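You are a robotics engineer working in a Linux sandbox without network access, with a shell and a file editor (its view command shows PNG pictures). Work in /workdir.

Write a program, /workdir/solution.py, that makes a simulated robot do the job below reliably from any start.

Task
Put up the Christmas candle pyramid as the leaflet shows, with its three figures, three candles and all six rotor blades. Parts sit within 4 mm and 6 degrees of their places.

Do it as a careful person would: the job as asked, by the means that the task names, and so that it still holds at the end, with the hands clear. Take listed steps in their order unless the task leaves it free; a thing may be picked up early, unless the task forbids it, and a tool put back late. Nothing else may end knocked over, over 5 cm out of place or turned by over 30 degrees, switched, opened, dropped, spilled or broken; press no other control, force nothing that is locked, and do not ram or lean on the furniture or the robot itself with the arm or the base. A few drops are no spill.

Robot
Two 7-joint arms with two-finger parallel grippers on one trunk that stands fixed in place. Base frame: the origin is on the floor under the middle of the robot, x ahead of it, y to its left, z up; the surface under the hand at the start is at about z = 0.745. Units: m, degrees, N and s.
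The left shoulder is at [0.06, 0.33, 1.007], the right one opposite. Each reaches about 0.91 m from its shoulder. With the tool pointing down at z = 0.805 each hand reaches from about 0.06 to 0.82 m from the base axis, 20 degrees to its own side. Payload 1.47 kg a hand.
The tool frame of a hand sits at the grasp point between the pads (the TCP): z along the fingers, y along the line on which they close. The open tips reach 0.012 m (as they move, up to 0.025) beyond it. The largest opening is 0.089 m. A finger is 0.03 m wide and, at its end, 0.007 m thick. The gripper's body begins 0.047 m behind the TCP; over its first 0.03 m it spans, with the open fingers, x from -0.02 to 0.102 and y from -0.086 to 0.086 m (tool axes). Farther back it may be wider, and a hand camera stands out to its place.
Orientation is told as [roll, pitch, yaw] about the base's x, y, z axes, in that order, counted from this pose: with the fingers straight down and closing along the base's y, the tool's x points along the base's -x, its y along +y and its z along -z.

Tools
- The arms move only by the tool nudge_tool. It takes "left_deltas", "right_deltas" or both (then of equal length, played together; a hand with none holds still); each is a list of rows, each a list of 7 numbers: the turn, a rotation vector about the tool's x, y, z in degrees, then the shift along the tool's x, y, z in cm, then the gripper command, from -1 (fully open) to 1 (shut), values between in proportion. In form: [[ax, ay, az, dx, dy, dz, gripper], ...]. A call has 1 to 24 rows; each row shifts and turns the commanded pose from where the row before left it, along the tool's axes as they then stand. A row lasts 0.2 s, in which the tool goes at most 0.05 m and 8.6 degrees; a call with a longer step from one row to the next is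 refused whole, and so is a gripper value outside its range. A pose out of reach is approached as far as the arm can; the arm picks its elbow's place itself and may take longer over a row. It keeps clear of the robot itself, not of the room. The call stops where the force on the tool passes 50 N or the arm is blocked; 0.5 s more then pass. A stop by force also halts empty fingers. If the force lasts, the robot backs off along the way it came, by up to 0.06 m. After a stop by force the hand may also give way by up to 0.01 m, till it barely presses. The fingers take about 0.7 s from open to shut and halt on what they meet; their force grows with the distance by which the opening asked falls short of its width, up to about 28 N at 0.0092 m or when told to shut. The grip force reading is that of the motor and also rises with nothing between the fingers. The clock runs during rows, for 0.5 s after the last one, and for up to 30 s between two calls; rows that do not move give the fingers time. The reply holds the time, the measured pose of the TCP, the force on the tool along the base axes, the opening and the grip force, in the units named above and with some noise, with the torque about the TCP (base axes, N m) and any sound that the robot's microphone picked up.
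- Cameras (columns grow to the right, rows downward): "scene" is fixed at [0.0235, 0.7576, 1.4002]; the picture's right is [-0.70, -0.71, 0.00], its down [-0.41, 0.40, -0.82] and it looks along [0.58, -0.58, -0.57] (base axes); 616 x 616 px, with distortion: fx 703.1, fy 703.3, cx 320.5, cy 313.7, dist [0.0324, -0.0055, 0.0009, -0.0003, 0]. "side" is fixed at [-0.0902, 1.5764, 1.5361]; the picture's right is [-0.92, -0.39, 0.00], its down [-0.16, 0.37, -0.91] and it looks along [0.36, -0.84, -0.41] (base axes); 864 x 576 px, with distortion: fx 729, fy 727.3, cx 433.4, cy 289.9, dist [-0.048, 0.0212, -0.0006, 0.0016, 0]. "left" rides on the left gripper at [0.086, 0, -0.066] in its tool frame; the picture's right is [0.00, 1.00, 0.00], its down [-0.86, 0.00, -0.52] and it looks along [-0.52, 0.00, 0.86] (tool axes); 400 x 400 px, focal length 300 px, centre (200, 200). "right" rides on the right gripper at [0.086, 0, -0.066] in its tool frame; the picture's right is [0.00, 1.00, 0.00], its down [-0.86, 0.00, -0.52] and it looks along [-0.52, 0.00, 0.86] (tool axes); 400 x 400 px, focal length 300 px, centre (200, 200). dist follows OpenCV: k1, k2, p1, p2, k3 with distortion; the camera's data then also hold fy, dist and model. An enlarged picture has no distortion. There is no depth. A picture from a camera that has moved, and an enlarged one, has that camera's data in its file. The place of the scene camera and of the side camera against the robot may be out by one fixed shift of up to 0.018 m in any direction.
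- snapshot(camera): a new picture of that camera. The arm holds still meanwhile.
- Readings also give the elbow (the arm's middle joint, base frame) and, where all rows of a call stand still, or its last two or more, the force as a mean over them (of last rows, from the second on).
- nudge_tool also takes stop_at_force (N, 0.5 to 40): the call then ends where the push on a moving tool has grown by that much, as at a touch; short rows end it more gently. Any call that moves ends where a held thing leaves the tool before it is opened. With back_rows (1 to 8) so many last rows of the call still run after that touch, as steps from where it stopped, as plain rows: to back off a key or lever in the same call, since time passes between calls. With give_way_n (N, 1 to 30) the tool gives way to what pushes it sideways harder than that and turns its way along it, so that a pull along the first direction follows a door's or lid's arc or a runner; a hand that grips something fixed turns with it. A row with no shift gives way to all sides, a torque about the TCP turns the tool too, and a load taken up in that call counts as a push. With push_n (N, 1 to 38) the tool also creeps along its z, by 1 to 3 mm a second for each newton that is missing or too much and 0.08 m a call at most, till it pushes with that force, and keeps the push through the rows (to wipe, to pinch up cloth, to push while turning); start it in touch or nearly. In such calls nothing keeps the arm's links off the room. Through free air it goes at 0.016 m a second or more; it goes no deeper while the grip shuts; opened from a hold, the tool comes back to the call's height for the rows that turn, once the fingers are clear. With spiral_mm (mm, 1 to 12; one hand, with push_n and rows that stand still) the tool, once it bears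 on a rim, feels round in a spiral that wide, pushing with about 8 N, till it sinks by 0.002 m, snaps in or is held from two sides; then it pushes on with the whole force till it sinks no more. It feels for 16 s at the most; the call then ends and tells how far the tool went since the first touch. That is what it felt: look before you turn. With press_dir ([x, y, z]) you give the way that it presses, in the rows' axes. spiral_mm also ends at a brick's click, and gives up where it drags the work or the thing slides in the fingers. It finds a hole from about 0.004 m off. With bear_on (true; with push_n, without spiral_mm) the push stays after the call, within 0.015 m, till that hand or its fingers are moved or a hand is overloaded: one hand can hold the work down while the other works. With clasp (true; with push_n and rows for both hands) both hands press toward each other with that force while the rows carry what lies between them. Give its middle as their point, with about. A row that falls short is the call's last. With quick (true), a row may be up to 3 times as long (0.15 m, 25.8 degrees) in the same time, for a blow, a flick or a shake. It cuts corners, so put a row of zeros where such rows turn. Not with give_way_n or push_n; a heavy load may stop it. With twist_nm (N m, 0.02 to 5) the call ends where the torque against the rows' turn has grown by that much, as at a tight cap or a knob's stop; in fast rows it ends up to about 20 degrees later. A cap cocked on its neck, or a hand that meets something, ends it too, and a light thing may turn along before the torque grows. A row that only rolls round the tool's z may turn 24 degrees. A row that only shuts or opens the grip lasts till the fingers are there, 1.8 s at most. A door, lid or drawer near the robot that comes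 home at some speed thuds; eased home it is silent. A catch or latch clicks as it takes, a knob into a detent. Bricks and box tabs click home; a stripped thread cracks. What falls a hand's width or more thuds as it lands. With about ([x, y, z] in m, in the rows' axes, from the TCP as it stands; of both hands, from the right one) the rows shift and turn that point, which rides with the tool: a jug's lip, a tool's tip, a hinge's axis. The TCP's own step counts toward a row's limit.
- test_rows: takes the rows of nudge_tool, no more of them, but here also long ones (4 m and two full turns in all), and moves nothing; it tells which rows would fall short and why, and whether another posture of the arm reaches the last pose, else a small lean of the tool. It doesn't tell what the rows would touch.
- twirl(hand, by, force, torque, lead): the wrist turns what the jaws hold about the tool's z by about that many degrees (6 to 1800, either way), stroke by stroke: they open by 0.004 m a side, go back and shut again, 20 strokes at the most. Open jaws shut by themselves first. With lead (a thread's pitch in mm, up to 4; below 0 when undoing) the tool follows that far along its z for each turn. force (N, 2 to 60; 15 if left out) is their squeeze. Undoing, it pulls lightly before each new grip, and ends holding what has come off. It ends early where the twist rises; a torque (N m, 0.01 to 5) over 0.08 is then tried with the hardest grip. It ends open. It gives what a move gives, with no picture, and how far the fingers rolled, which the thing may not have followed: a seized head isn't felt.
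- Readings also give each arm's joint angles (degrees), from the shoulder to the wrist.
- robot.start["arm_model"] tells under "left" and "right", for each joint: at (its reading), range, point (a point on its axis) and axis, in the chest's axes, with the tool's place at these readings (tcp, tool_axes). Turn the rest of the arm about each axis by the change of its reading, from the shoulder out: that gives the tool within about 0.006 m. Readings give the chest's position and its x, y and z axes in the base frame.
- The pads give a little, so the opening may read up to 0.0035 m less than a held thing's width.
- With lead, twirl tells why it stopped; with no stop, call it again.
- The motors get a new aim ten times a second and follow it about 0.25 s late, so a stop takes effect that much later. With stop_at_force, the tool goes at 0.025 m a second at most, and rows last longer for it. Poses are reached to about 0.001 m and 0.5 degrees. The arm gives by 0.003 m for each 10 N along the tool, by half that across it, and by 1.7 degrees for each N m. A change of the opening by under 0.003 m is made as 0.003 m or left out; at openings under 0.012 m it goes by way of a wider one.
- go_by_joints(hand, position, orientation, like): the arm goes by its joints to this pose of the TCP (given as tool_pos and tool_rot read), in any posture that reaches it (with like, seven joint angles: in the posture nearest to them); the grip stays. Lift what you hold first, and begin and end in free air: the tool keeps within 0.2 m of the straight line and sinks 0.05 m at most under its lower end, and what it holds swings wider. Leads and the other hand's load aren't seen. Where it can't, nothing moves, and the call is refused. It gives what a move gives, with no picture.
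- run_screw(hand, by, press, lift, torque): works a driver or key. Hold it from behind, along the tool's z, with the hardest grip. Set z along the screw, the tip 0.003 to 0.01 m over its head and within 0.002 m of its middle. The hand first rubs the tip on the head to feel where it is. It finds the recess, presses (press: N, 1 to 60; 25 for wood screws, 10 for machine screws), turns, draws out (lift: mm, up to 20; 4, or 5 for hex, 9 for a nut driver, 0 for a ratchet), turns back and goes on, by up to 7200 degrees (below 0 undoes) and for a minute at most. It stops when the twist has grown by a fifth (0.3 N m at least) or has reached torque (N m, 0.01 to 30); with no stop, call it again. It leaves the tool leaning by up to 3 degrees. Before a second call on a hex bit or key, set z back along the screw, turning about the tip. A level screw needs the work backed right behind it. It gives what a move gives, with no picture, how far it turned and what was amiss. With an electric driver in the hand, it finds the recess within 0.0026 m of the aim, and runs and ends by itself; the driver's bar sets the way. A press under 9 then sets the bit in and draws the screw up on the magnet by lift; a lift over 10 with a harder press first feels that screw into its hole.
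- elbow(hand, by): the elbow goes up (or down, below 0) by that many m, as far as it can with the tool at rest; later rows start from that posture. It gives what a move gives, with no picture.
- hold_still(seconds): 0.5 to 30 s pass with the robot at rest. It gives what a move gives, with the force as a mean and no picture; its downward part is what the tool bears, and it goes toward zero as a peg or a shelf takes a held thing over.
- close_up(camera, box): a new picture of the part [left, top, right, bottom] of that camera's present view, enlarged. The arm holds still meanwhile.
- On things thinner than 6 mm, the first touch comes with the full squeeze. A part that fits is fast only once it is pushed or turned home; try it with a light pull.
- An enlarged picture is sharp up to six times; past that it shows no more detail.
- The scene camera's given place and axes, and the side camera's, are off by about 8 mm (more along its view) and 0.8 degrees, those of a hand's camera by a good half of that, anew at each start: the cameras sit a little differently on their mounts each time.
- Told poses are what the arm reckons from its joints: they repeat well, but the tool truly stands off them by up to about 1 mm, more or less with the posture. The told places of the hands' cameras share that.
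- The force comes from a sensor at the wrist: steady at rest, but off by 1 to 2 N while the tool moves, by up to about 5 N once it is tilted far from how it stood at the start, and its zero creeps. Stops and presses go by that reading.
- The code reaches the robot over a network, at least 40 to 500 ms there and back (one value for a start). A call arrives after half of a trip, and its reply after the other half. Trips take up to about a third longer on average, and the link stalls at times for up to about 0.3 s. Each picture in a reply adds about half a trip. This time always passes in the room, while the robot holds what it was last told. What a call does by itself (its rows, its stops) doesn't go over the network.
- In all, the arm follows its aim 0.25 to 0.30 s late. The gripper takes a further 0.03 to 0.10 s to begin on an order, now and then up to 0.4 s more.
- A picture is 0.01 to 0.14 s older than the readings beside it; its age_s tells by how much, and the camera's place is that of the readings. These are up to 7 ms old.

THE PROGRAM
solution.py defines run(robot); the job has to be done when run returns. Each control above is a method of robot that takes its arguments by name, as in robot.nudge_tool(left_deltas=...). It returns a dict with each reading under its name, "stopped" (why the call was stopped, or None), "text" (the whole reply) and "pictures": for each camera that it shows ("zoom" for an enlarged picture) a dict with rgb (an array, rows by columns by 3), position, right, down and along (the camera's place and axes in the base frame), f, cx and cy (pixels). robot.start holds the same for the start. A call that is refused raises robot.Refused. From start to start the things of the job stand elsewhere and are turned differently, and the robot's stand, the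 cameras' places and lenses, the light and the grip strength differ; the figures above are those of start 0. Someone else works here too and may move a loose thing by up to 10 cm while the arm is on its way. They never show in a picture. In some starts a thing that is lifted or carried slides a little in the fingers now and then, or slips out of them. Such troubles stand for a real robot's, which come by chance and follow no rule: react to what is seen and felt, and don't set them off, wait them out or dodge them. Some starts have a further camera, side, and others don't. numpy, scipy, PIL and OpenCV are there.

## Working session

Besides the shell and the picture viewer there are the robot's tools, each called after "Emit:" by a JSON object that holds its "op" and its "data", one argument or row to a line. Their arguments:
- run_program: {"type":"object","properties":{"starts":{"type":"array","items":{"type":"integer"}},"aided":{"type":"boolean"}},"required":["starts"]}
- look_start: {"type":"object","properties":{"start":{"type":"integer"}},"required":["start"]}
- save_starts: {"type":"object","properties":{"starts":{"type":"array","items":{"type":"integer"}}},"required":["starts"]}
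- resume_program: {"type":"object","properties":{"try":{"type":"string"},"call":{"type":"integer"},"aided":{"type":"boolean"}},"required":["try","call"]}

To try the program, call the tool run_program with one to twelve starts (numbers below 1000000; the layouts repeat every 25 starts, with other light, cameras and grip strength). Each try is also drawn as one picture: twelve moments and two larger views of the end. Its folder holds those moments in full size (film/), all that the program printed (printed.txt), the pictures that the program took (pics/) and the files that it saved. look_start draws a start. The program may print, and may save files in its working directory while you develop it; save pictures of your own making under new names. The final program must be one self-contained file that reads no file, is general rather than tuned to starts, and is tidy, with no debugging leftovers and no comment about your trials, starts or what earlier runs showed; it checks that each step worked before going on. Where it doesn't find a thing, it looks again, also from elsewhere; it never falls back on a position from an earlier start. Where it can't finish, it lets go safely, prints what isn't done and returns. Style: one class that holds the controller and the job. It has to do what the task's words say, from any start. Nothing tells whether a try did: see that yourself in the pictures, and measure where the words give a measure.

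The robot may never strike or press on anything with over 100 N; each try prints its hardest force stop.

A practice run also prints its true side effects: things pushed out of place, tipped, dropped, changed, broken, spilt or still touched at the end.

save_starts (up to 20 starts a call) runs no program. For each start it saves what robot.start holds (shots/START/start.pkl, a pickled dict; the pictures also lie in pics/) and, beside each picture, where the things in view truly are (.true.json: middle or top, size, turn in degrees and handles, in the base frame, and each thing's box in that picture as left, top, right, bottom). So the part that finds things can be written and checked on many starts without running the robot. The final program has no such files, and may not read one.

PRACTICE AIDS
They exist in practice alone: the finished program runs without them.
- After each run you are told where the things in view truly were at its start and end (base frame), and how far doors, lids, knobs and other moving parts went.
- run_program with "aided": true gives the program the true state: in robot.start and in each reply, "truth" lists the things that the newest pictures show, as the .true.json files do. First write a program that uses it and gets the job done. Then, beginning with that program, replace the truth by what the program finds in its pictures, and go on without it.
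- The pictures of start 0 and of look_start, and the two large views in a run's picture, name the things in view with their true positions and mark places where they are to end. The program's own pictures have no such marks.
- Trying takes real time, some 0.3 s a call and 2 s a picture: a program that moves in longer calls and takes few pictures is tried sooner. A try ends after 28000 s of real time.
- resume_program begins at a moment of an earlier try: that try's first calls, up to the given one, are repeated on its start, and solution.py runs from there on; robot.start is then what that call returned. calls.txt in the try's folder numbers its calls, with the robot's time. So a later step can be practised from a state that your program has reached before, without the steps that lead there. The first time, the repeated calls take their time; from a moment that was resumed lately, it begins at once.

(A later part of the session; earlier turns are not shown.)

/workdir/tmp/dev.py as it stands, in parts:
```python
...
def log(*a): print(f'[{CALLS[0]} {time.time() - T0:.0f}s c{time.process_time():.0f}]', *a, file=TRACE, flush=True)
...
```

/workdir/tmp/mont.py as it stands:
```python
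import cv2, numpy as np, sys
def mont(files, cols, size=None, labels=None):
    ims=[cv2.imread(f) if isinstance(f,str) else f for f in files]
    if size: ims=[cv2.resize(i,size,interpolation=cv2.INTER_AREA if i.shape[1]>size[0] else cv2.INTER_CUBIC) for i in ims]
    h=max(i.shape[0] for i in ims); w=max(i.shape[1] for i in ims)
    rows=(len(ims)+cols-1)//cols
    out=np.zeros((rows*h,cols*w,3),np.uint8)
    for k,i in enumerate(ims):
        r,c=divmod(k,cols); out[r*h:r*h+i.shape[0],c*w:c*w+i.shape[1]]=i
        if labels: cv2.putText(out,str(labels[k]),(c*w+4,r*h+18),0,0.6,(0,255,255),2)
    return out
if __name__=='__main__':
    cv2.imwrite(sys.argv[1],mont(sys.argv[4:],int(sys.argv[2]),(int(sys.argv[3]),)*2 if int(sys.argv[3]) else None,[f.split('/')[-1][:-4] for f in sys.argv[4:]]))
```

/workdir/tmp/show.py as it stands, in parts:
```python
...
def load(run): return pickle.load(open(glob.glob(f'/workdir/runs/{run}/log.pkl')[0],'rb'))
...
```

```bash
cd /workdir && for s in 70 52 71 61; do echo == $s; ls runs/022_start$s; tail -3 runs/022_start$s/trace.txt | cut -c1-250; tail -3 runs/022_start$s/calls.txt | cut -c1-250; cat runs/022_start$s/printed.txt | tail -5; done; du -sh runs; df -h /workdir | tail -1
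```

```text
== 70
ck28.pkl
pics
printed.txt
solution.py
trace.txt
[87 260s c80]   detect blade [8, 22] [(0.42, 623, -285, 762, 35), (0.28, 764, -93, 758, 35), (0.16, 762, -90, 773, 40)]
[87 261s c80]   ENTER [('blade', 0.42, 623, -285, 762, 35)] 
[87 261s c81]   ENTER [('blade', 0.28, 764, -93, 758, 35)] 
== 52
ck29.pkl
pics
printed.txt
solution.py
trace.txt
[86 244s c56]   ENTER [('turntab', 0.28, 603, 249, 750, 0)] 
[86 275s c66]   detect hub [8, 22] [(0.21, 507, 253, 750, 1), (0.03, 503, 240, 784, 128)]
[86 276s c66]   ENTER [('hub', 0.21, 507, 253, 750, 1)] 
== 71
ck29.pkl
pics
printed.txt
solution.py
trace.txt
[86 211s c46]   ENTER [('pillar', 0.09, 701, 394, 751, 0)] 
[86 232s c53]   detect turntable [8, 22] [(0.32, 609, 352, 751, 0)]
[86 233s c54]   ENTER [('turntab', 0.32, 609, 352, 751, 0)] 
== 61
ck29.pkl
pics
printed.txt
solution.py
trace.txt
[87 198s c46]   ENTER [('pillar', 0.09, 701, 397, 751, 0)] 
[87 223s c54]   detect turntable [8, 22] [(0.31, 609, 354, 750, 1)]
[87 224s c54]   ENTER [('turntab', 0.31, 609, 354, 750, 1)] 
958M	runs
/dev/vda        252G  2.7G   79G   4% /tail: cannot open 'runs/022_start70/calls.txt' for reading: No such file or directory
tail: cannot open 'runs/022_start52/calls.txt' for reading: No such file or directory
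tail: cannot open 'runs/022_start71/calls.txt' for reading: No such file or directory
tail: cannot open 'runs/022_start61/calls.txt' for reading: No such file or directory
```

```bash
cd /workdir && cat tmp/tv.sh; W=220 tmp/tv.sh 022_start50 0 330 'touch\|stop nudge\|detect\|appraise\|lifted\|letgo'
```

```text
#!/bin/bash
# tv.sh RUN from to [pattern to drop]
awk -v a=$2 -v b=$3 '{n=substr($1,2)+0; if(n>=a&&n<=b) print}' /workdir/runs/$1/trace.txt | grep -v "${4:-zzzz}" | sed -E 's/^\[([0-9]+) [0-9]+s c[0-9]+\] +/\1 /; s/stop nudge_tool stopped in (row [0-9]+) \([a-z]+ hand\): the force on the tool changed by[a-z ]*/touch \1 /; s/ +/ /g' | cut -c1-${W:-170}
17 calibrate right 0.83 -1.4 -1.5 -2.7 -0.1 0.1 0.1
29 calibrate left 0.85 0.4 2.8 -4.6 0.1 0.3 -0.3
29 SEARCH ['plinth', 'frame tray', 'blade tray', 'leaflet', 'turntable', 'hub', 'yoke', 'blade', 'candle', 'fir', 'snowman', 'pillar', 'shaft'] 0
61 ENTER [('plinth', 0.28, 703, 132, 743, 0)] 
61 ENTER [('frame t', 0.28, 608, 417, 743, 0)] 
61 ENTER [('blade t', 0.23, 599, -125, 744, 0)] 
61 ENTER [('leaflet', 0.36, 825, 158, 744, 0)] 
89 racks [('blade', 0.17, 632, -139, 767, 3), ('blade', 0.17, 633, -17, 766, 2), ('blade', 0.15, 566, -139, 766, 3), ('blade', 0.14, 567, -17, 765, 2), ('pillar', 0.11, 708, 448, 751, 1), ('shaft', 0.1, 708, 328, 751, 1)
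89 ENTER [('blade', 0.17, 632, -139, 767, 3)] 
89 ENTER [('blade', 0.17, 633, -17, 766, 2)] 
89 ENTER [('blade', 0.15, 566, -139, 766, 3)] 
89 ENTER [('blade', 0.14, 567, -17, 765, 2)] 
89 ENTER [('pillar', 0.11, 708, 448, 751, 1)] 
89 ENTER [('shaft', 0.1, 708, 328, 751, 1)] 
89 ENTER [('pillar', 0.1, 707, 508, 751, 0)] 
89 ENTER [('pillar', 0.07, 709, 388, 750, 0)] 
89 ENTER [('turntab', 0.35, 616, 346, 749, 1)] 
89 ENTER [('hub', 0.27, 520, 336, 750, 1)] 
89 ENTER [('yoke', 0.2, 545, 465, 749, 0)] 
89 ENTER [('blade', 0.29, 711, -201, 763, 36)] 
89 ENTER [('blade', 0.25, 699, -72, 761, 30)] 
89 ENTER [('candle', 0.22, 529, -30, 752, 1)] 
89 ENTER [('candle', 0.19, 682, -114, 753, 1)] 
89 ENTER [('candle', 0.18, 624, 13, 746, 1)] 
89 ENTER [('fir', 0.11, 472, -200, 768, 111)] 
89 ENTER [('fir', 0.1, 437, -132, 759, 94)] 
89 ENTER [('snowman', 0.13, 467, -5, 759, 94)] 
89 TAKE turntable 616.3 345.5 749.5 -0.9 0.4 -179.3 left cost 0.8 w22 az-104 lean14 
93 fit#0 turntable p [23] sup 0.85 by [-1.8 -0.2 -0.1] [-0.8 0.5 -0.2] -> 614.3 345.0 749.4 -0.1 -0.2 -179.5
93 fit#1 turntable p [23] sup 0.85 by [ 0. 0.1 -0. ] [ 0.2 -0.1 -0. ] -> 614.4 345.2 750.7 -0.3 -0.1 -179.5
97 fit#2 turntable p [23, 24] sup 0.87 by [ 0.2 -0.2 -1.4] [-0.2 0.2 0. ] -> 614.6 344.9 749.3 -0.1 -0.2 -179.5
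97 fit#3 turntable p [23, 24] sup 0.70 by [-0.1 -0.2 -0. ] [ 1.2 -0. 0.1] -> 614.5 345.1 750.7 -1.3 -0.2 -179.4
106 fit#4 plinth p [25] sup 0.89 by [-1.2 0.1 -0.3] [ 0. 0. -0.2] -> 701.6 132.1 742.9 -0.0 -0.0 30.3
106 fit#5 plinth p [25] sup 0.84 by [-0.6 -0.1 -0. ] [-0.1 0.3 -0.1] -> 701.0 132.0 744.6 -0.0 0.3 30.3
107 fit#6 turntable p [26] sup 0.49 by [-0.7 0.7 -0.5] [ 0.3 0.8 -0. ] -> 656.4 167.0 804.9 -0.5 -0.5 -164.6
107 fit#7 turntable p [26] sup 0.61 by [-0.7 1. -1.5] [-1.2 0.2 0.1] -> 656.6 166.8 803.9 1.1 -0.3 -164.5
107 SLID?
117 fit#8 finger p [27] sup 0.68 by [1. 0.3 1.6] [-0. 0. 0.] -> 1.0 0.2 1.7 -0.0 0.0 0.0
117 fit#9 turntable p [26, 27] sup 0.47 by [-0.4 1. -1.1] [-1.8 1. 0.3] -> 656.6 166.7 804.3 1.4 -1.3 -164.3
117 fit#10 turntable p [26, 27] sup 0.44 by [-0.4 -1.1 -0.4] [-15.2 -0.6 1.7] -> 657.0 167.0 805.2 1.2 0.1 -162.7
117 fit#11 turntable p [26, 27] sup 0.57 by [-0.4 3.3 -0.6] [12.3 0.6 5.1] -> 656.9 166.8 805.2 1.6 -0.2 -159.5
117 fit#12 turntable p [26, 27] sup 0.18 by [-0.1 -6.7 -0.7] [-12.5 -0.4 1.7] -> 657.0 169.4 806.6 -17.0 4.7 -163.4
117 fit#13 turntable p [26, 27] sup 0.21 by [ 0.1 5.2 -4.7] [12. 0.1 2. ] -> 657.7 161.5 802.9 17.4 -4.1 -163.4
117 fit#14 turntable p [26, 27] sup 0.59 by [-0.1 0. 0.1] [ 0.4 -0. 0.8] -> 656.9 166.9 805.3 1.2 -0.1 -158.7
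117 MEASURED 2 0.2 -0.8 -0.1 1.2 -0.2 5.8
119 fit#15 plinth p [25, 27, 28] sup 0.73 by [ 0.8 -0.6 -1.3] [ 0.2 0. -0.1] -> 701.8 131.5 743.3 0.2 0.2 30.1
119 fit#16 plinth p [25, 27, 28] sup 0.68 by [ 0.6 -0.3 -0. ] [-0.2 -0.4 -0.5] -> 702.5 131.2 744.9 -0.2 -0.1 29.7
123 fit#17 turntable p [29] sup 0.91 by [-0.8 -0.4 -1.5] [-0.1 0.4 0.5] -> 701.5 130.5 777.8 0.0 -0.1 -149.9
123 fit#18 turntable p [29] sup 0.90 by [-0.8 -0.3 -1.8] [0. 0.4 0.5] -> 701.5 130.6 777.5 -0.1 -0.0 -149.9
123 fit#19 plinth p [25, 27, 28, 29] sup 0.73 by [-0.6 0.3 -1.4] [0.1 0.2 0.5] -> 701.9 131.5 743.5 0.0 0.0 30.2
123 fit#20 plinth p [25, 27, 28, 29] sup 0.64 by [ 0.4 -0.2 -0. ] [-0.1 -0.1 0.1] -> 702.3 131.2 744.5 -0.1 -0.1 30.3
124 insert az-80 lean14 seat 702.3 131.3 762.5 0.1 0.1 -149.7 from 0.0 -0.3 13.8 -0.2 -0.2 -0.2 F [-0.7 0.5 -0.3]
140 inserted True 1.0 -0.8 -1.6 0.1 0.1 -0.2 F [-0.2 1.1 0.3]
140 pecks [[-0.1, -0.0, 5.5], [0.6, 2.0, 7.4], [-0.3, -1.1, 5.7], [-1.0, 0.1, 6.6], [1.0, -0.8, -1.5], [1.0, -0.8, -1.6]]
143 fit#21 turntable p [30] sup 0.88 by [-0.5 0.3 -1.5] [ 0.2 0.2 -0.1] -> 701.7 131.6 761.0 -0.2 -0.0 -149.8
143 VERIFIED turntable True
143 TAKE fir 472.2 -200.2 768.1 -174.5 69.3 -1.1 left cost 5.0 w24 az-7 lean66 
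151 fit#22 fir p [31] sup 0.81 by [-0. 0.5 -0.7] [-0.1 -1.3 -0.2] -> 471.9 -199.8 768.1 -174.7 68.0 -1.6
151 fit#23 fir p [31] sup 0.82 by [-0. 0. -0.] [-0.1 -0.2 -0. ] -> 471.8 -199.8 768.6 -174.8 67.8 -1.7
153 fit#24 fir p [31, 32] sup 0.71 by [ 0. -0.1 -1. ] [ 0.2 0.3 -0.2] -> 471.9 -199.9 767.4 -174.4 68.1 -1.5
153 fit#25 fir p [31, 32] sup 0.67 by [-0.5 0. -0. ] [ 0. -0.1 0.1] -> 471.3 -199.9 768.4 -174.3 68.0 -1.3
164 fit#26 turntable p [33] sup 0.67 by [-0.7 2. -1.9] [ 0.1 0. -4.1] -> 701.5 133.3 760.6 -0.1 0.0 146.1
164 fit#27 turntable p [33] sup 0.66 by [-0.7 2. -1.9] [0.1 0.1 0.7] -> 701.5 133.3 760.6 -0.1 0.0 171.0
164 fit#28 turntable p [33] sup 0.63 by [-0.7 2. -2. ] [0.1 0.1 0.7] -> 701.5 133.3 760.5 -0.0 0.1 -169.1
164 fit#29 turntable p [33] sup 0.83 by [-0.7 2. -2. ] [0.1 0.1 0. ] -> 701.5 133.3 760.5 -0.0 0.1 -149.8
164 fit#30 turntable p [33] sup 0.58 by [-0.7 2. -2. ] [ 0.1 0. -0.5] -> 701.5 133.3 760.5 0.0 0.1 -130.2
164 fit#31 turntable p [33] sup 0.61 by [-0.7 2. -2. ] [ 0.1 0. -2.6] -> 701.6 133.3 760.5 0.1 0.1 -112.4
164 fit#32 turntable p [33] sup 0.67 by [-0.7 2. -1.9] [ 0.1 0. -4.1] -> 701.5 133.3 760.6 0.1 0.1 -93.9
164 fit#33 turntable p [33] sup 0.59 by [-0.1 2.1 0. ] [ 0.6 -0. 0.5] -> 701.5 135.6 762.7 -0.5 0.4 -149.2
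165 fit#34 fir p [34] sup 0.33 by [-0.2 0.3 -1. ] [-0.2 0.1 -0.1] -> 705.7 148.8 804.6 -1.1 24.7 -75.4
165 fit#35 fir p [34] sup 0.60 by [-0.7 0.4 -1.9] [-0.3 -0.1 -1.1] -> 705.6 148.9 803.7 -0.9 24.6 -76.3
165 SLID?
175 fit#36 finger p [35] sup 0.54 by [-0. 3.2 0.3] [-0. 0. 0.] -> -0.0 3.0 0.3 -0.0 0.0 0.0
175 fit#37 fir p [34, 35] sup 0.52 by [ 0.7 0.4 -1.8] [-1.1 -0.7 1.4] -> 706.7 148.4 803.6 -0.5 23.7 -73.6
175 fit#38 fir p [34, 35] sup 0.50 by [-0.6 0.2 -4.2] [12.4 3.5 -1.1] -> 706.0 148.0 803.3 -0.7 23.8 -76.2
175 fit#39 fir p [34, 35] sup 0.36 by [-0.6 0. -0.4] [-10.2 -2.4 -0.5] -> 704.5 151.1 804.2 -1.8 28.4 -76.3
175 fit#40 fir p [34, 35] sup 0.24 by [-1.1 2.1 -1.5] [ 3.9 -0.5 -0.6] -> 709.7 137.8 805.9 1.6 -1.4 -75.6
175 fit#41 fir p [34, 35] sup 0.23 by [ 1.5 -6.5 -2.2] [-0.2 1.2 -0.3] -> 703.1 155.9 809.8 -5.0 54.9 -78.6
175 fit#42 fir p [34, 35] sup 0.55 by [ 0. 0. -0.] [-0. 0. 0.1] -> 706.8 148.4 803.6 -0.5 23.7 -73.6
175 MEASURED 2 1.2 0.7 -1.8 -0.2 -1.2 1.5
177 fit#43 turntable p [33, 35, 36] sup 0.72 by [ 0.1 -0.2 -0.6] [0.1 0.1 0. ] -> 701.6 133.2 759.8 -0.2 0.0 -149.8
179 fit#44 fir p [37] sup 0.58 by [-1.2 -0.3 0.2] [ 0.2 -0.5 -1.9] -> 701.1 164.7 778.3 0.6 -0.0 -76.5
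179 fit#45 fir p [37] sup 0.63 by [-1.5 1.6 0.5] [-0.8 -0.4 -1.4] -> 700.7 166.1 778.6 0.2 -0.9 -76.0
179 fit#46 turntable p [33, 35, 36, 37] sup 0.73 by [-0. 0. 0.] [ 0. 0. -0.] -> 701.6 133.2 759.9 -0.2 0.0 -149.8
180 insert az-73 lean44 camlow seat 701.4 165.2 763.0 -0.0 0.2 -74.8 from -0.3 0.5 12.4 0.3 -0.0 -0.0 F [-0.4 -0.3 -0.1]
184 inserted True 0.1 0.1 -0.7 0.3 -0.4 -0.1 F [-0.5 -0.1 1. ]
184 pecks [[0.3, 0.0, -0.6], [0.1, 0.1, -0.7]]
187 fit#47 fir p [38] sup 0.66 by [-0.2 0.1 0.1] [ 0.3 -0. 0.1] -> 701.2 165.4 763.1 0.0 0.5 -74.7
187 VERIFIED fir True
187 TAKE fir 437.4 -132.1 759.0 166.0 86.2 -15.3 left cost 4.2 w24 az-1 lean64 
194 fit#48 fir p [39] sup 0.70 by [ 0.2 0.2 -0.2] [-0.1 -1.6 -0.6] -> 437.5 -132.2 759.6 169.8 84.6 -12.2
196 fit#49 fir p [39, 40] sup 0.66 by [ 0.2 -0. -1.3] [ 0. -1.6 -0. ] -> 437.6 -132.2 759.1 172.6 83.1 -9.4
196 fit#50 fir p [39, 40] sup 0.65 by [-0.4 0. -0. ] [ 0. 0.2 -0. ] -> 437.2 -132.2 759.8 172.6 83.3 -9.5
207 fit#51 turntable p [41] sup 0.39 by [-0.4 -0. 1.1] [ 0. -0. 2.5] -> 701.2 133.2 760.9 -0.1 -0.1 152.8
207 fit#52 turntable p [41] sup 0.40 by [-0.4 -0. 0.9] [ 0. -0. -4.] -> 701.2 133.1 760.8 -0.2 -0.1 166.2
207 fit#53 turntable p [41] sup 0.36 by [-0.4 -0. 1. ] [-0. -0. -2.7] -> 701.2 133.1 760.8 -0.2 -0.0 -172.5
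207 fit#54 turntable p [41] sup 0.72 by [-0.4 -0.1 0.8] [ 0. -0. 0.] -> 701.2 133.0 760.7 -0.2 0.0 -149.8
207 fit#55 turntable p [41] sup 0.39 by [-0.4 -0. 1. ] [ 0. 0. -5.6] -> 701.1 133.1 760.9 -0.2 0.1 -135.4
207 fit#56 turntable p [41] sup 0.40 by [-0.4 -0. 1. ] [ 0. -0.1 2.4] -> 701.2 133.1 760.8 -0.1 0.2 -107.4
207 fit#57 turntable p [41] sup 0.41 by [-0.4 -0. 1. ] [ 0. 0. -3.8] -> 701.2 133.1 760.9 -0.1 0.2 -93.5
207 fit#58 turntable p [41] sup 0.52 by [-0.8 0.3 0. ] [0.3 0.2 0.1] -> 700.3 133.4 762.7 -0.6 0.0 -149.7
208 fit#59 fir p [42] sup 0.29 by [-0.1 0.2 -0.1] [-0.7 0.7 0.7] -> 742.2 109.1 803.5 -0.5 25.1 -29.6
208 fit#60 fir p [42] sup 0.63 by [-2.1 0.7 -2.2] [-0.4 -0.3 -0.8] -> 740.8 110.0 801.2 0.4 24.4 -30.6
208 SLID?
218 fit#61 finger p [43] sup 0.43 by [0.3 1.4 1.1] [-0. 0. 0.] -> 0.3 1.2 1.1 -0.0 0.0 0.0
218 fit#62 fir p [42, 43] sup 0.51 by [-2.3 0.8 -2. ] [-0.3 -0.3 -0.8] -> 740.6 110.1 801.4 0.4 24.5 -30.6
218 fit#63 fir p [42, 43] sup 0.48 by [-2.3 0.9 -4.3] [ 6.1 11.1 -0.6] -> 741.2 109.5 800.9 -0.1 23.5 -30.6
218 fit#64 fir p [42, 43] sup 0.48 by [-0.5 -0.2 -1.6] [-6. -9. -0.5] -> 740.0 110.3 801.0 -0.0 28.1 -30.6
218 fit#65 fir p [42, 43] sup 0.29 by [-3.7 2.3 -4.4] [ 1.8 -0.7 0.3] -> 752.9 104.5 800.6 1.9 -4.8 -29.9
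218 fit#66 fir p [42, 43] sup 0.24 by [-3.3 1.7 4.6] [ 0. -0.8 -0.8] -> 727.4 118.7 814.5 2.2 54.2 -29.2
218 fit#67 fir p [42, 43] sup 0.50 by [ 0. -0.1 -0. ] [-0. 0. -0.1] -> 740.6 110.1 801.4 0.3 24.4 -30.8
218 MEASURED 2 -1.0 -0.4 -2.9 0.2 -0.4 -0.9
220 fit#68 turntable p [41, 43, 44] sup 0.65 by [-0. -0. -0.4] [-0. 0. -0.] -> 701.2 133.0 760.3 -0.2 0.0 -149.8
220 fit#69 turntable p [41, 43, 44] sup 0.41 by [ 1.5 -0.6 0. ] [0.1 0.2 0.6] -> 702.6 132.5 762.7 -0.4 -0.1 -149.2
222 fit#70 fir p [45] sup 0.58 by [0. 0.2 0.8] [-0.6 0.1 0.3] -> 729.3 117.0 779.3 -0.5 0.1 -29.6
222 fit#71 fir p [45] sup 0.60 by [-0.6 0.5 1. ] [-0.5 0.3 0.2] -> 728.7 117.4 779.5 -0.5 0.2 -29.7
222 fit#72 turntable p [41, 43, 44, 45] sup 0.70 by [-0. 0. 0.1] [0. 0. 0.] -> 701.2 133.0 760.3 -0.2 0.0 -149.8
222 fit#73 turntable p [41, 43, 44, 45] sup 0.37 by [ 1.5 -0.7 0. ] [-0. 0. 0.4] -> 702.7 132.3 762.7 -0.1 -0.0 -149.3
223 insert az-29 lean30 camlow seat 728.9 117.1 763.2 0.1 0.1 -29.8 from 0.6 0.2 12.6 -0.1 -0.1 0.2 F [-0.3 -0.4 -0.2]
227 inserted True 0.2 0.4 -1.0 -0.1 -0.3 0.2 F [-1.4 -0.2 4.6]
227 pecks [[-0.1, 0.4, -0.1], [0.2, 0.4, -1.0]]
230 fit#74 fir p [46] sup 0.57 by [ 0.8 0.4 -0.1] [0. 1.1 0.2] -> 729.2 117.6 763.1 -0.4 1.1 -29.6
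230 VERIFIED fir True
230 TAKE snowman 466.6 -5.0 759.0 96.8 51.6 -82.3 left cost 2.4 w20 az2 lean34 camlow 
239 fit#75 snowman p [47] sup 0.88 by [-2.9 1. -2. ] [-0.1 0.1 -0.6] -> 463.7 -4.3 757.0 96.7 51.5 -83.0
239 fit#76 snowman p [47] sup 0.86 by [-1.1 -0.1 -0. ] [-0. 0.6 0. ] -> 462.6 -4.3 758.0 95.7 51.6 -83.7
241 fit#77 snowman p [47, 48] sup 0.89 by [ 1.9 0.2 -2.7] [-0. -0.3 -0.2] -> 464.5 -4.2 755.5 96.1 51.5 -83.6
241 fit#78 snowman p [47, 48] sup 0.62 by [-1.6 -0.3 -0. ] [ 0.4 -2.4 -0.3] -> 462.9 -4.7 759.4 100.1 51.5 -80.8
247 REFUSED go_by_joints it found no way there; nothing moved {'position': [0.48, -0.025, 0.907], 'orientation': [-34.472, 11.733, 69.931], 'like': [39.467, 5.581, -2.275, 137.786, -23.448, 0.5, -45.757]}
254 fit#79 turntable p [49] sup 0.38 by [ 1.7 -0.6 1.6] [-0.1 0. 6.5] -> 702.8 132.4 762.0 -0.0 -0.1 156.7
254 fit#80 turntable p [49] sup 0.32 by [ 1.8 -0.5 1.4] [-0. -0.1 -0.4] -> 703.0 132.5 761.8 -0.1 -0.0 169.9
254 fit#81 turntable p [49] sup 0.41 by [ 1.8 -0.6 1.6] [0. 0.1 7.7] -> 702.9 132.4 761.9 -0.2 -0.1 -162.1
254 fit#82 turntable p [49] sup 0.72 by [ 1.9 -0.6 1.2] [-0.2 0.1 1.1] -> 703.0 132.4 761.5 -0.1 -0.2 -148.7
254 fit#83 turntable p [49] sup 0.36 by [ 1.8 -0.6 1.1] [ 0. -0. 2.3] -> 703.0 132.5 761.4 -0.2 0.1 -127.4
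254 fit#84 turntable p [49] sup 0.35 by [ 1.8 -0.6 1.5] [ 0. 0.1 -6. ] -> 702.9 132.5 761.8 -0.2 0.1 -115.7
254 fit#85 turntable p [49] sup 0.35 by [ 1.7 -0.6 1.5] [-0.1 -0. 6.4] -> 702.9 132.4 761.8 -0.1 0.1 -83.4
254 fit#86 turntable p [49] sup 0.71 by [-0.6 -0.3 -0. ] [-0. 0.1 0.2] -> 702.4 132.1 762.7 -0.1 -0.3 -148.6
255 fit#87 snowman p [50] sup 0.28 by [-0.7 -0. -0. ] [-0.8 0.4 -0.2] -> 623.2 88.1 806.6 -0.5 0.5 14.8
255 fit#88 snowman p [50] sup 0.80 by [-1.5 0.4 -1.1] [-0.4 -0.2 -0.2] -> 622.6 88.7 805.5 -0.2 -0.0 14.8
255 SLID?
263 fit#89 finger p [51] sup 0.46 by [0.8 0.4 3.1] [ 0. -0. -0.] -> 0.9 0.7 3.0 0.0 -0.0 -0.0
263 fit#90 snowman p [50, 51] sup 0.72 by [-1.5 0.4 -1.6] [-0.3 -0. -0.3] -> 622.6 88.7 805.1 -0.1 0.1 14.7
263 fit#91 snowman p [50, 51] sup 0.74 by [ 1.2 -0.7 0.2] [ -5.8 -12.9 -0.1] -> 622.6 88.7 805.1 -0.0 0.1 14.8
263 fit#92 snowman p [50, 51] sup 0.72 by [-3.6 1.3 -4. ] [ 5.3 12.9 -0.3] -> 622.6 88.7 805.1 -0.1 0.1 14.8
263 fit#93 snowman p [50, 51] sup 0.32 by [-4.4 2.1 9. ] [2.2 5.4 0.1] -> 597.9 99.7 818.3 24.1 27.5 21.0
263 fit#94 snowman p [50, 51] sup 0.26 by [ 2.5 -0.9 -5.3] [1.5 2.1 0.3] -> 642.9 81.0 810.5 -17.1 -21.7 18.5
263 fit#95 snowman p [50, 51] sup 0.73 by [ 0. -0. 0.] [-0. -0. -0.] -> 622.6 88.7 805.1 -0.1 0.1 14.8
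263 MEASURED 2 -1.3 0.6 -1.6 -0.3 0.1 -0.2
265 fit#96 turntable p [49, 51, 52] sup 0.90 by [-0. 0.2 -0.8] [-0. -0.4 -0.4] -> 702.4 132.3 761.9 0.1 0.0 -149.0
265 fit#97 turntable p [49, 51, 52] sup 0.82 by [-0.2 0.2 -0. ] [-0. -0.9 0.1] -> 702.5 132.5 762.7 0.5 0.7 -148.9
267 fit#98 snowman p [53] sup 0.84 by [ 0.3 -0.5 0.3] [-0.2 -0.2 -0.5] -> 675.4 115.1 780.8 -0.6 -1.1 15.8
267 fit#99 snowman p [53] sup 0.87 by [ 0.2 -0.5 0.5] [-0.2 -0.3 -0.6] -> 675.4 115.1 781.1 -0.7 -1.2 15.7
267 fit#100 turntable p [49, 51, 52, 53] sup 0.85 by [ 0.2 -0.2 -0.5] [-0.1 0.3 -0.2] -> 702.6 132.3 762.2 0.4 0.5 -149.1
267 fit#101 turntable p [49, 51, 52, 53] sup 0.75 by [-0.1 0.1 -0. ] [-0. -0.3 -0. ] -> 702.6 132.4 762.7 0.6 0.7 -149.1
268 insert az-22 lean61 seat 675.1 116.0 765.3 -0.4 -0.8 15.9 from -0.3 -0.7 12.2 0.0 -0.0 -0.2 F [-0.1 -0.3 0. ]
272 inserted True -0.1 -1.0 -1.1 -0.2 -0.5 -0.1 F [-0.2 -0.2 1.1]
272 pecks [[-0.2, -0.9, -1.0], [-0.1, -1.0, -1.1]]
275 fit#102 snowman p [54] sup 0.89 by [ 0.9 -0.6 -0.2] [ 0.1 0.6 -0. ] -> 675.6 115.4 765.2 -0.1 -0.3 15.9
275 VERIFIED snowman True
275 TAKE candle 528.8 -30.3 752.0 -0.3 -1.4 20.6 left cost 0.8 w14 az-125 lean14 
282 fit#103 candle p [55] sup 0.95 by [-1.9 -0.1 -0.3] [-0.4 1.7 0. ] -> 526.0 -30.7 751.7 -0.1 0.3 20.6
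284 fit#104 candle p [55, 56] sup 0.94 by [-0.3 0.1 -2.3] [ 0.3 -0.1 -0. ] -> 525.8 -30.4 749.4 0.2 0.1 20.6
284 fit#105 candle p [55, 56] sup 0.91 by [-0.2 -0.3 -0. ] [ 0.2 -0.1 -0.2] -> 525.6 -30.6 750.5 0.3 -0.1 20.4
294 fit#106 plinth p [57] sup 0.82 by [-1.4 0.7 -1.2] [ 0. 0. -0.] -> 700.9 132.0 743.3 -0.1 -0.1 30.3
294 fit#107 plinth p [57] sup 0.83 by [-0.4 0.3 -0. ] [0.1 0.1 0. ] -> 700.5 132.3 744.7 0.0 -0.0 30.3
295 fit#108 candle p [58] sup 0.73 by [-1. 0.4 -0.3] [-0.4 -0.1 0.5] -> 642.5 181.9 807.0 -13.6 21.3 28.4
295 fit#109 candle p [58] sup 0.77 by [-0.9 0.7 -1.4] [-0.2 0.1 0.8] -> 642.6 182.3 805.9 -13.4 21.4 28.8
303 fit#110 finger p [59] sup 0.38 by [-0.4 0.2 -0.1] [0. 0. 0.] -> -0.4 0.1 -0.1 0.0 0.0 0.0
303 fit#111 candle p [58, 59] sup 0.42 by [0.9 0.8 2. ] [ 2.9 -2.3 0.1] -> 645.4 183.9 808.4 -11.7 17.7 28.7
303 fit#112 candle p [58, 59] sup 0.42 by [-1.9 -3.8 4.7] [-4.1 1.9 0.3] -> 644.6 183.0 810.1 -8.3 12.9 30.0
303 fit#113 candle p [58, 59] sup 0.38 by [-2.1 -4.1 6.7] [ 2.2 -1.8 0.7] -> 638.6 172.0 817.3 -20.7 30.2 25.5
303 fit#114 candle p [58, 59] sup 0.42 by [-1.9 -4.2 2.8] [-13.3 6.3 0.3] -> 646.9 186.2 807.9 -5.7 7.6 30.7
303 fit#115 candle p [58, 59] sup 0.33 by [0.6 1. 2.9] [ 2.9 -0.7 -0.9] -> 636.8 171.4 820.1 -32.0 43.4 17.0
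303 fit#116 candle p [58, 59] sup 0.43 by [-0.3 -0.3 0.5] [-1.4 0.9 -0.1] -> 646.2 185.2 808.5 -6.5 9.1 30.5
303 MEASURED 2 3.4 1.0 3.0 6.2 -12.3 -0.5
305 fit#117 plinth p [57, 59, 60] sup 0.67 by [ 0.9 -0.5 -1.6] [ 0.1 0.2 -0.1] -> 701.4 131.8 743.1 0.2 0.1 30.2
305 fit#118 plinth p [57, 59, 60] sup 0.58 by [-0.3 -0.1 -0. ] [-0.3 -0.2 0.1] -> 701.1 131.6 744.9 -0.1 0.1 30.3
307 fit#119 candle p [61] sup 0.19 by [-0.1 0.2 0. ] [ 0.4 1.8 -0. ] -> 633.1 169.8 782.5 1.5 1.2 45.3
307 fit#120 candle p [61] sup 0.39 by [-0.7 -1.7 -1. ] [-2.1 3.3 -0.2] -> 631.6 166.7 781.5 0.8 4.0 45.1
307 SLID?
307 fit#121 plinth p [57, 59, 60, 61] sup 0.63 by [ 0.2 0.1 -1.3] [ 0.1 0.1 -0.1] -> 701.3 131.7 743.6 0.0 0.2 30.3
307 fit#122 plinth p [57, 59, 60, 61] sup 0.59 by [-0.2 -0.1 -0. ] [-0.1 -0.1 0. ] -> 701.1 131.6 744.8 -0.1 0.1 30.3
308 insert az-103 lean29 seat 634.3 169.8 762.7 -0.1 0.1 45.3 from 0.3 -0.0 16.8 0.1 -0.1 -0.0 F [-0.5 -0.1 0.2]
324 inserted False -0.8 1.7 27.8 0.1 -0.2 -0.0 F [-0.4 -0.3 -0.1]
324 pecks [[0.6, -0.6, 15.1], [-0.9, -1.1, 15.5], [2.0, 0.6, 12.7], [0.7, -0.7, 14.3], [-0.2, 0.9, 15.3]]
324 SETBACK in place : the candle did not go in
326 fit#123 plinth p [62] sup 0.87 by [-0.6 -0.1 -1.4] [0. 0. 0.1] -> 700.5 131.5 743.3 -0.1 0.1 30.4
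326 fit#124 plinth p [62] sup 0.82 by [-0.5 -0.1 -0. ] [-0.1 0.1 -0. ] -> 700.0 131.4 744.7 -0.1 0.2 30.4
327 fit#125 candle p [63] sup 0.18 by [-0.2 -0.1 -0.2] [0.6 1.3 0.6] -> 630.6 156.1 836.8 13.0 -21.7 42.5
327 fit#126 candle p [63] sup 0.31 by [-0.9 -0.1 1.5] [-9.1 4.3 -0.2] -> 628.6 151.3 836.6 7.7 -12.9 43.5
327 SLID?
```

```bash
cd /workdir && cat tmp/tr.py tmp/ih.py tmp/show.py; OMP_NUM_THREADS=1 python3 - <<'E'
import pickle
d=pickle.load(open('runs/022_start50/log.pkl','rb'))
T=d['truth']
k=sorted(T)[5]; print(T[k] if len(str(T[k]))<1500 else str(T[k])[:1500])
E
```

```text
NAME={'pyramid plinth':'plinth','turntable':'turntable','wooden snowman':'snowman','wooden fir':'fir','slim red candle':'candle','turned pillar':'pillar','pyramid shaft':'shaft','three-armed yoke':'yoke','rotor hub':'hub','rotor blade':'blade'}
def truth(s):
    T={}
    for f in glob.glob(f'/workdir/shots/{s%25}/pics/*.true.json'):
        for t in json.load(open(f))['things']: T[(t['name'],tuple(t['centre']))]=t
    return [dict(t,kind=NAME[t['name']]) for t in T.values()]
exec(open('tmp/show.py').read().split("if __name__")[0]); exec(open('tmp/tr.py').read())
# true centre of the held thing in the tool frame against the estimate
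MID={'turntable':17,'fir':30,'snowman':29,'candle':27.4,'pillar':63.5,'shaft':61.7,'hub':23.5}
for run in sys.argv[1:]:
    L=load(run); last=None; line=''
    for n,d in enumerate(L['pics']):
        if not d['load'] or d['call'] not in L['truth']: continue
        kind,ih=d['load']; est=apply(d['tool']@ih, np.array([0,0,MID[kind]*MM]) if kind in MID else SHAPES[kind].middle)
        ts=[t for t in L['truth'][d['call']] if NAME.get(t['name'])==kind and norm(np.array(t['centre'])-est)<0.03]
        if last is None or n>last+1: print(line); line=f'{run[-2:]} p{n} {kind[:5]}:'
        last=n
        if ts: line+=f" {((np.array(ts[0]['centre'])-est)@d['tool'][:3,:3]*1e3).round(1)} t{ts[0]['tilt']}/{tilt(d['tool']@ih):.0f}"
        else: line+=' -'
    print(line)
exec(open('/workdir/tmp/o.py').read())
SH=dict(SHAPES,finger=FINGER)
def load(run): return pickle.load(open(glob.glob(f'/workdir/runs/{run}/log.pkl')[0],'rb'))
def vw(L,n):
    d=L['pics'][n]; v=make_view(cv2.imdecode(d['jpg'],1),d['pose'],d['f'],d['centre'],d['tool'],d['gap']); v.n=n; v.side=d['hand']; v.load=[(SH[d['load'][0]],v.tool@d['load'][1])] if d['load'] else []; v.held=d['load'] and d['load'][0]; return v
def showfit(L,k,scale=1.5,which=-1):
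    F=L['fits'][k]; n=sorted({s[0] for s in F['sights']})[which]; v=vw(L,n); v.pose=F.get('poses',{}).get(n,v.pose)
    if v.held==F['sights'][0][1]: v.load=[]
    im=cv2.resize(v.rgb[...,::-1],None,fx=scale,fy=scale,interpolation=cv2.INTER_CUBIC)
    for m,s,o in F['sights']:
        if m==n:
            p,w=visible_edges(v,SH[s],F['pose']@o,[(SH[a],b) for a,b in F['others']],500)
            for u in (project(v,p)+.5)*scale-.5: cv2.circle(im,tuple(np.round(u*8).astype(int).tolist()),5,(255,255,0),-1,cv2.LINE_AA,3)
    cv2.putText(im,f'#{k} p{n}',(4,16),0,.55,(0,255,255),2); return im
if __name__=='__main__':
    L=load(sys.argv[1]); sc=float(sys.argv[3])
    ims=[cv2.resize(vw(L,int(a[1:])).rgb[...,::-1],None,fx=sc,fy=sc) if a[0]=='p' else showfit(L,int(a),sc) for a in sys.argv[4:]]
    cv2.imwrite('/workdir/tmp/a.png',mont(ims,int(sys.argv[2])))
[{'name': 'pyramid plinth', 'centre': [0.703, 0.133, 0.76], 'size': [0.19, 0.19, 0.031], 'yaw': 0.0, 'tilt': 0, 'foot_top_z': [0.745, 0.776]}, {'name': 'turntable', 'centre': [0.616, 0.346, 0.768], 'size': [0.096, 0.096, 0.034], 'yaw': -89.0, 'tilt': 0, 'foot_top_z': [0.751, 0.785]}, {'name': 'wooden snowman', 'centre': [0.438, -0.006, 0.756], 'size': [0.023, 0.023, 0.058], 'yaw': 93.0, 'tilt': 94, 'foot_top_z': [0.74, 0.772]}, {'name': 'wooden fir', 'centre': [0.408, -0.131, 0.756], 'size': [0.025, 0.025, 0.06], 'yaw': 89.0, 'tilt': 94, 'foot_top_z': [0.738, 0.773]}, {'name': 'wooden fir', 'centre': [0.444, -0.197, 0.757], 'size': [0.025, 0.025, 0.06], 'yaw': 88.0, 'tilt': 111, 'foot_top_z': [0.732, 0.782]}, {'name': 'slim red candle', 'centre': [0.624, 0.014, 0.772], 'size': [0.014, 0.014, 0.055], 'yaw': -27.0, 'tilt': 0, 'foot_top_z': [0.745, 0.8]}, {'name': 'turned pillar', 'centre': [0.707, 0.509, 0.815], 'size': [0.014,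 0.014, 0.127], 'yaw': -89.0, 'tilt': 0, 'foot_top_z': [0.752, 0.879]}, {'name': 'slim red candle', 'centre': [0.528, -0.03, 0.778], 'size': [0.014, 0.014, 0.055], 'yaw': 7.0, 'tilt': 0, 'foot_top_z': [0.751, 0.806]}, {'name': 'turned pillar', 'centre': [0.708, 0.449, 0.815], 'size': [0.014, 0.014, 0.127], 'yaw': -89.0, 'tilt': 0, 'foot_top_z': [0.752, 0.879]}, {'name': 'slim red candle', 'centre': [0.682, -0.113, 0.778], 'size': [0.014, 0.014, 0.055], 'yaw': -160.0, 'tilt': 0, 'foot_top_z': [0.751, 0.806]}, {'name': 'turned pillar', 'centre': [0.708, 0.3
```

```bash
cd /workdir && OMP_NUM_THREADS=1 python3 - <<'E'
import pickle
d=pickle.load(open('runs/022_start50/log.pkl','rb'))
T=d['truth']; last=None
for k in sorted(T):
    if k<180: continue
    s=[(t['name'][7:10],t['centre'],t['tilt']) for t in T[k] if t['name'] in('wooden fir','wooden snowman') and t['centre'][0]>0.6]
    key=tuple(sorted(tuple(round(c,2) for c in x[1]) for x in s))
    if key!=last and s: print(k,s)
    last=key
E
```

```text
187 [('fir', [0.703, 0.164, 0.796], 0)]
207 [('fir', [0.754, 0.103, 0.83], 23), ('fir', [0.703, 0.164, 0.796], 0)]
220 [('fir', [0.732, 0.117, 0.847], 2), ('fir', [0.703, 0.164, 0.796], 0)]
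222 [('fir', [0.732, 0.117, 0.812], 2), ('fir', [0.703, 0.164, 0.796], 0)]
230 [('fir', [0.731, 0.117, 0.796], 0), ('fir', [0.703, 0.164, 0.796], 0)]
254 [('sno', [0.623, 0.089, 0.835], 0), ('fir', [0.731, 0.117, 0.796], 0), ('fir', [0.703, 0.164, 0.796], 0)]
265 [('sno', [0.66, 0.171, 0.816], 0), ('fir', [0.731, 0.117, 0.796], 0), ('fir', [0.703, 0.164, 0.796], 0)]
267 [('sno', [0.675, 0.116, 0.811], 1), ('fir', [0.731, 0.117, 0.796], 0), ('fir', [0.703, 0.164, 0.796], 0)]
275 [('sno', [0.676, 0.116, 0.795], 0), ('fir', [0.731, 0.117, 0.796], 0), ('fir', [0.703, 0.165, 0.796], 0)]
326 [('sno', [0.676, 0.116, 0.795], 0), ('fir', [0.731, 0.117, 0.796], 0), ('fir', [0.703, 0.164, 0.796], 0)]
1015 [('sno', [0.677, 0.118, 0.796], 4), ('fir', [0.809, 0.115, 0.756], 94), ('fir', [0.703, 0.164, 0.796], 0)]
```

```bash
cd /workdir && W=200 tmp/tv.sh 022_start50 880 1000 'touch\|stop nudge\|detect\|appraise\|lifted' | grep -v 'sup 0.[0-3]' | head -90; OMP_NUM_THREADS=1 python3 - <<'E'
import pickle
d=pickle.load(open('runs/022_start50/log.pkl','rb'))
T=d['truth']; last=None
for k in sorted(T):
    if not 880<k<970: continue
    print(k,[(t['name'][6:9],t['centre'],t['tilt']) for t in T[k] if t['name'] in('rotor hub','rotor blade')])
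E
```

```text
881 fit#409 blade p [172, 173] sup 0.92 by [-0.1 0. -0.7] [-0.3 -0.2 0.1] -> 564.7 -15.9 766.2 -0.4 2.8 -90.0
892 fit#410 hub p [174] sup 0.45 by [ 0.8 -0.4 -0.2] [-0.8 1.2 -0.2] -> 707.5 129.7 889.2 -5.9 4.6 -76.7
892 fit#413 hub p [174] sup 0.69 by [-0. -0.7 1.4] [ 0.3 -0.6 0.1] -> 707.4 129.7 890.7 2.5 6.0 -15.9
892 fit#416 hub p [174] sup 0.56 by [ 0.5 -0.5 -1. ] [-1.3 -0.4 -0.3] -> 707.8 129.3 888.3 5.4 2.1 43.6
892 fit#417 hub p [174] sup 0.69 by [0.2 0.1 0. ] [-0.3 0.2 -0. ] -> 707.5 129.7 890.1 2.2 6.1 -16.0
893 fit#418 blade p [175] sup 0.64 by [-0.2 -0.6 0. ] [-0.6 0.2 0.4] -> 649.8 97.2 950.5 -1.5 -6.5 164.3
893 fit#419 blade p [175] sup 0.78 by [-1.2 -1. 3.7] [-0.1 1.6 1.1] -> 648.7 97.4 952.9 -1.5 -8.0 165.0
893 SLID?
901 fit#420 finger p [176] sup 0.71 by [-2. -0.2 -0.4] [-0. -0. 0.] -> -2.0 -0.3 -0.4 -0.0 -0.0 0.0
901 fit#421 blade p [175, 176] sup 0.69 by [-1.1 0.2 -0.3] [-0.6 0.6 -0.4] -> 648.7 97.4 949.8 -1.3 -6.9 163.5
901 fit#422 blade p [175, 176] sup 0.66 by [ 0.9 0. -9.8] [ -4.5 -12.8 -0.8] -> 648.7 97.5 949.8 -1.3 -7.0 163.5
901 fit#423 blade p [175, 176] sup 0.68 by [-5.4 -0. 7.8] [ 2.2 13.6 1.3] -> 648.9 97.2 949.7 -0.4 -6.2 164.8
901 fit#424 blade p [175, 176] sup 0.53 by [ 4.2 -0.3 2.9] [-3.5 -5.8 -0.3] -> 645.9 98.7 956.6 -0.4 -30.0 163.8
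901 fit#426 blade p [175, 176] sup 0.68 by [0. 0. 0.] [ 0. 0. -0.1] -> 648.6 97.4 949.8 -1.3 -7.0 163.4
901 MEASURED 2 1.1 0.6 -0.8 0.7 -0.4 -0.6
903 fit#427 hub p [174, 176, 177] sup 0.75 by [ 0.4 -0.1 -1.1] [-0.4 0.7 -0.4] -> 707.7 129.5 888.9 1.6 6.7 -16.4
905 fit#428 blade p [178] sup 0.81 by [ 0.5 -0.7 -0.4] [-1.2 -0.1 -0.2] -> 693.9 132.4 922.8 -0.8 -6.2 163.5
905 fit#429 blade p [178] sup 0.92 by [ 0.5 -1.1 5. ] [-0. 3.9 0.1] -> 693.3 132.3 924.9 -0.8 -10.4 163.8
905 SLID?
905 fit#430 hub p [174, 176, 177, 178] sup 0.74 by [-0. -0.1 -0.1] [-0.2 0. -0.3] -> 707.6 129.3 888.9 1.5 6.7 -16.7
906 insert az-12 lean39 seat 692.0 133.7 904.9 -1.5 -6.7 163.3 from 0.0 0.1 15.0 0.1 0.1 0.2 F [0.4 0.1 0.4]
921 inserted True -0.1 -1.7 -1.1 -0.1 0.6 0.3 F [0. 0.2 5.8]
921 pecks [[0.9, -1.5, 8.0], [-0.1, -0.5, 8.3], [0.6, -0.5, 8.4], [0.5, -1.8, 8.1], [-0.4, -0.7, -0.7], [-0.1, -1.7, -1.1]]
921 letgo gap 0.0088 F [0. 0.2 5.8]
924 LOOK AGAIN blade
937 fit#433 blade p [180, 181] sup 0.43 by [-1.3 -0.8 -4.8] [-6.7 -4.8 2.7] -> 691.6 134.7 904.8 5.5 0.4 164.6
937 VERIFIED blade False
937 TAKE blade 691.6 134.7 904.8 5.5 0.4 164.6 left cost 3.3 w9 az-23 lean36 
942 fit#434 blade p [182] sup 0.59 by [-1. 0.6 -0.3] [-3.4 -2.3 -1.4] -> 690.4 134.1 907.1 8.2 3.6 163.3
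944 fit#435 blade p [182, 183] sup 0.64 by [-2.9 1.1 0.2] [ 1.1 2.8 -0.5] -> 687.3 134.9 904.9 8.0 0.6 162.9
963 SETBACK in place : the hub is not where it was
976 SETBACK in place : the hub is not where it was
989 SETBACK in place : the hub is not where it was
881 [('hub', [0.71, 0.128, 0.913], 7), ('bla', [0.662, 0.085, 0.906], 7), ('bla', [0.755, 0.173, 0.901], 9)]
892 [('hub', [0.71, 0.128, 0.913], 7), ('bla', [0.662, 0.085, 0.906], 7), ('bla', [0.755, 0.173, 0.901], 9)]
893 [('hub', [0.71, 0.128, 0.913], 7), ('bla', [0.662, 0.085, 0.906], 7), ('bla', [0.755, 0.173, 0.901], 9)]
898 [('hub', [0.71, 0.128, 0.913], 7), ('bla', [0.662, 0.085, 0.906], 7), ('bla', [0.755, 0.173, 0.901], 9)]
903 [('hub', [0.71, 0.128, 0.913], 7), ('bla', [0.662, 0.085, 0.906], 7), ('bla', [0.755, 0.173, 0.901], 9)]
905 [('hub', [0.71, 0.128, 0.913], 7), ('bla', [0.662, 0.085, 0.906], 7), ('bla', [0.755, 0.173, 0.901], 9)]
924 [('hub', [0.703, 0.132, 0.912], 0), ('bla', [0.657, 0.088, 0.903], 4), ('bla', [0.749, 0.177, 0.904], 4)]
932 [('hub', [0.703, 0.132, 0.912], 0), ('bla', [0.657, 0.088, 0.903], 4), ('bla', [0.749, 0.177, 0.904], 4)]
937 [('hub', [0.703, 0.132, 0.912], 0), ('bla', [0.657, 0.088, 0.903], 4), ('bla', [0.749, 0.177, 0.904], 4)]
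942 [('hub', [0.703, 0.132, 0.912], 0), ('bla', [0.657, 0.088, 0.903], 4), ('bla', [0.749, 0.177, 0.904], 4)]
944 [('hub', [0.703, 0.132, 0.912], 0), ('bla', [0.657, 0.088, 0.903], 4), ('bla', [0.749, 0.177, 0.904], 4)]
954 [('hub', [0.727, 0.122, 0.975], 33), ('bla', [0.68, 0.079, 0.98], 32), ('bla', [0.767, 0.169, 0.954], 34)]
958 [('hub', [0.546, 0.082, 0.991], 11), ('bla', [0.536, 0.021, 0.973], 14), ('bla', [0.559, 0.146, 0.991], 7)]
963 [('hub', [0.602, 0.263, 0.99], 11), ('bla', [0.541, 0.251, 0.972], 14), ('bla', [0.666, 0.273, 0.991], 7)]
967 [('hub', [0.727, 0.122, 0.971], 35), ('bla', [0.679, 0.079, 0.977], 34), ('bla', [0.766, 0.169, 0.95], 37)]
```

```bash
cd /workdir && tail -2 runs/022_start73/trace.txt | cut -c1-200; tail -2 runs/022_start50/trace.txt | cut -c1-200; cat runs/022_start73/printed.txt | head -20; tail -3 runs/022_start73/calls.txt; cat tmp/fake.py | head -120; cat tmp/o.py
```

```text
[1079 3302s c459]   rotor 560.1 -434.8 890.0 1.2 -0.7 -132.5 ['0.3 -0.1 1.0 -1.7 4.0 -0.2', '0.1 -0.4 0.1 0.9 5.0 0.5', '0.2 -0.5 -0.0 -1.8 2.6 0.1', '0.2 0.7 -2.9 -0.8 4.9 -0.3', '0.7 0.1 0.6 1.2 5.4
[1081 3306s c459] end
[1067 3320s c479] ENOUGH
[1067 3320s c479] end
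solution.py:696: RuntimeWarning: divide by zero encountered in divide
  x, y = (np.reshape(points[..., i] / points[..., 2] * float(view.f) + float(view.centre[i]), (-1, 4, count))
Setback: the turntable slipped out of the fingers.
The pyramid is up.
1079 2035.4 s snapshot
1080 2040.1 s go_by_joints
1081 2042.2 s go_by_joints
exec(open('/workdir/tmp/o.py').read())
def desc(T): return f'az{heading(T[:3, 2]):.0f} ln{angle_between(T[:3, 2], -UP):.0f}{"" if T[2, 0] > -.05 else "L"}'
class Fake:
    class Refused(Exception): pass
    def __init__(s,layout):
        s.start=pickle.load(open(f'/workdir/shots/{layout%25}/start.pkl','rb')); s.arms={h:arm_chain(s.start,h) for h in HANDS}
        s.q={h:np.radians(s.start[h+'_joint angles']) for h in HANDS}; s.gap=dict.fromkeys(HANDS,WIDEST); s.n=0; s.talk=False; s.width=None; s.hops=[]
    def pose(s,h): return forward(s.arms[h],s.q[h][None])[0][0]
    def reply(s,stopped=None):
        s.n+=1; d={'stopped':stopped}
        for h in HANDS:
            T=s.pose(h); d|={h+'_tool_pos':T[:3,3],h+'_tool_rot':Rotation.from_matrix((T@TOOL_DOWN)[:3,:3]).as_euler('xyz',degrees=True),h+'_joint angles':np.degrees(s.q[h]),h+'_finger_gap':s.gap[h],h+'_ft_force':[0,0,0]}
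        return d
    def nudge_tool(s,**k):
        h=[h for h in HANDS if h+'_deltas' in k][0]; T=s.pose(h); rows=np.array(k[h+'_deltas'])
        for r in rows: T=T@screw(np.r_[r[3:6]/100,np.radians(r[:3])])
        s.gap[h]=(1-rows[-1,6])/2*WIDEST if rows[-1,6]<1 else s.width
        if np.abs(rows[:,:6]).max()>0:
            arm=s.arms[h]; wide=Record(**{**arm.__dict__,'low':arm.low-0.09,'high':arm.high+0.09}); q,c=solve(wide,T,s.q[h])
            if np.isinf(c[0]): print('   SHORT',h,p6(T).round(),np.degrees(s.q[h]).round()); return s.reply('short')
            s.q[h]=q[0]
        return s.reply()
    def go_by_joints(s,hand,position,orientation,like):
        s.hops.append((hand,s.q[hand],np.radians(like),s.q[HANDS[hand=='left']]))
        if s.talk: print('  hop',s.n+1,hand,np.degrees(s.q[hand]).round(),'->',np.round(like),(np.array(position)*1e3).round())
        s.q[hand]=np.radians(like); return s.reply()
def restore(path,layout):
    d=pickle.load(open(path,'rb')); r=Fake(layout); b=PyramidBuilder(r); r.n=d.pop('calls'); b.__dict__.update(d)
    b.things=[Record(shape=SHAPES[t['kind']],**t) for t in d['things']]
    for t in b.things: t.spins=getattr(t,'spins',0); t.parent=None if t.parent is None else b.things[t.parent]
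    b.held={h:None if i is None else b.things[i] for h,i in d['held'].items()}
    for h in HANDS:
        r.q[h]=solve(b.arms[h],b.aim[h])[0][0]; r.gap[h]=b.held[h].width if b.held[h] else b.opening[h]
    r.n-=1; b.state=r.reply(); return r,b
import sys,pickle,json,glob,time,os
sys.path.insert(0,'/workdir/tmp')
from mont import mont
for f in sorted(glob.glob('/workdir/src/*.py')): exec(compile(open(f).read(),f,'exec'))
def toview(d):
    if 'make_view' in globals(): return make_view(d['rgb'],d['pose'],d['f'],d['centre'],d['tool'],d['gap'])
    return Record(rgb=d['rgb'],tone=cv2.GaussianBlur(np.log(d['rgb'].astype(np.float32)+25),(0,0),0.7),pose=d['pose'],f=d['f'],centre=d['centre'],tool=d['tool'],gap=d['gap'],hand=[(FINGER,d['tool']@p) for p in finger_poses(d['gap'])])
def draw(view,items,scale=1,others=(),im=None,col=(255,255,0)):
    if im is None: im=cv2.resize(view.rgb[...,::-1],None,fx=scale,fy=scale,interpolation=cv2.INTER_CUBIC)
    for sh,pose in items:
        p,w=visible_edges(view,sh,pose,others,1500)
        for u in (project(view,p)+.5)*scale-.5: cv2.circle(im,tuple(np.round(u*8).astype(int).tolist()),4,col,-1,cv2.LINE_AA,3)
    return im
def survey(s):
    D=pickle.load(open(f'runs/014_start{s}/log.pkl','rb')); return D,[toview(d) for d in D['log'] if d['f']<310]
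STARTS=[25, 26, 27, 30, 31, 33, 36, 38, 40, 43, 46, 48]
def p6(T): return np.r_[T[:3,3]*1e3,Rotation.from_matrix(T[:3,:3]).as_euler('xyz',degrees=True)].round(2)
np.set_printoptions(suppress=True,linewidth=200)
```

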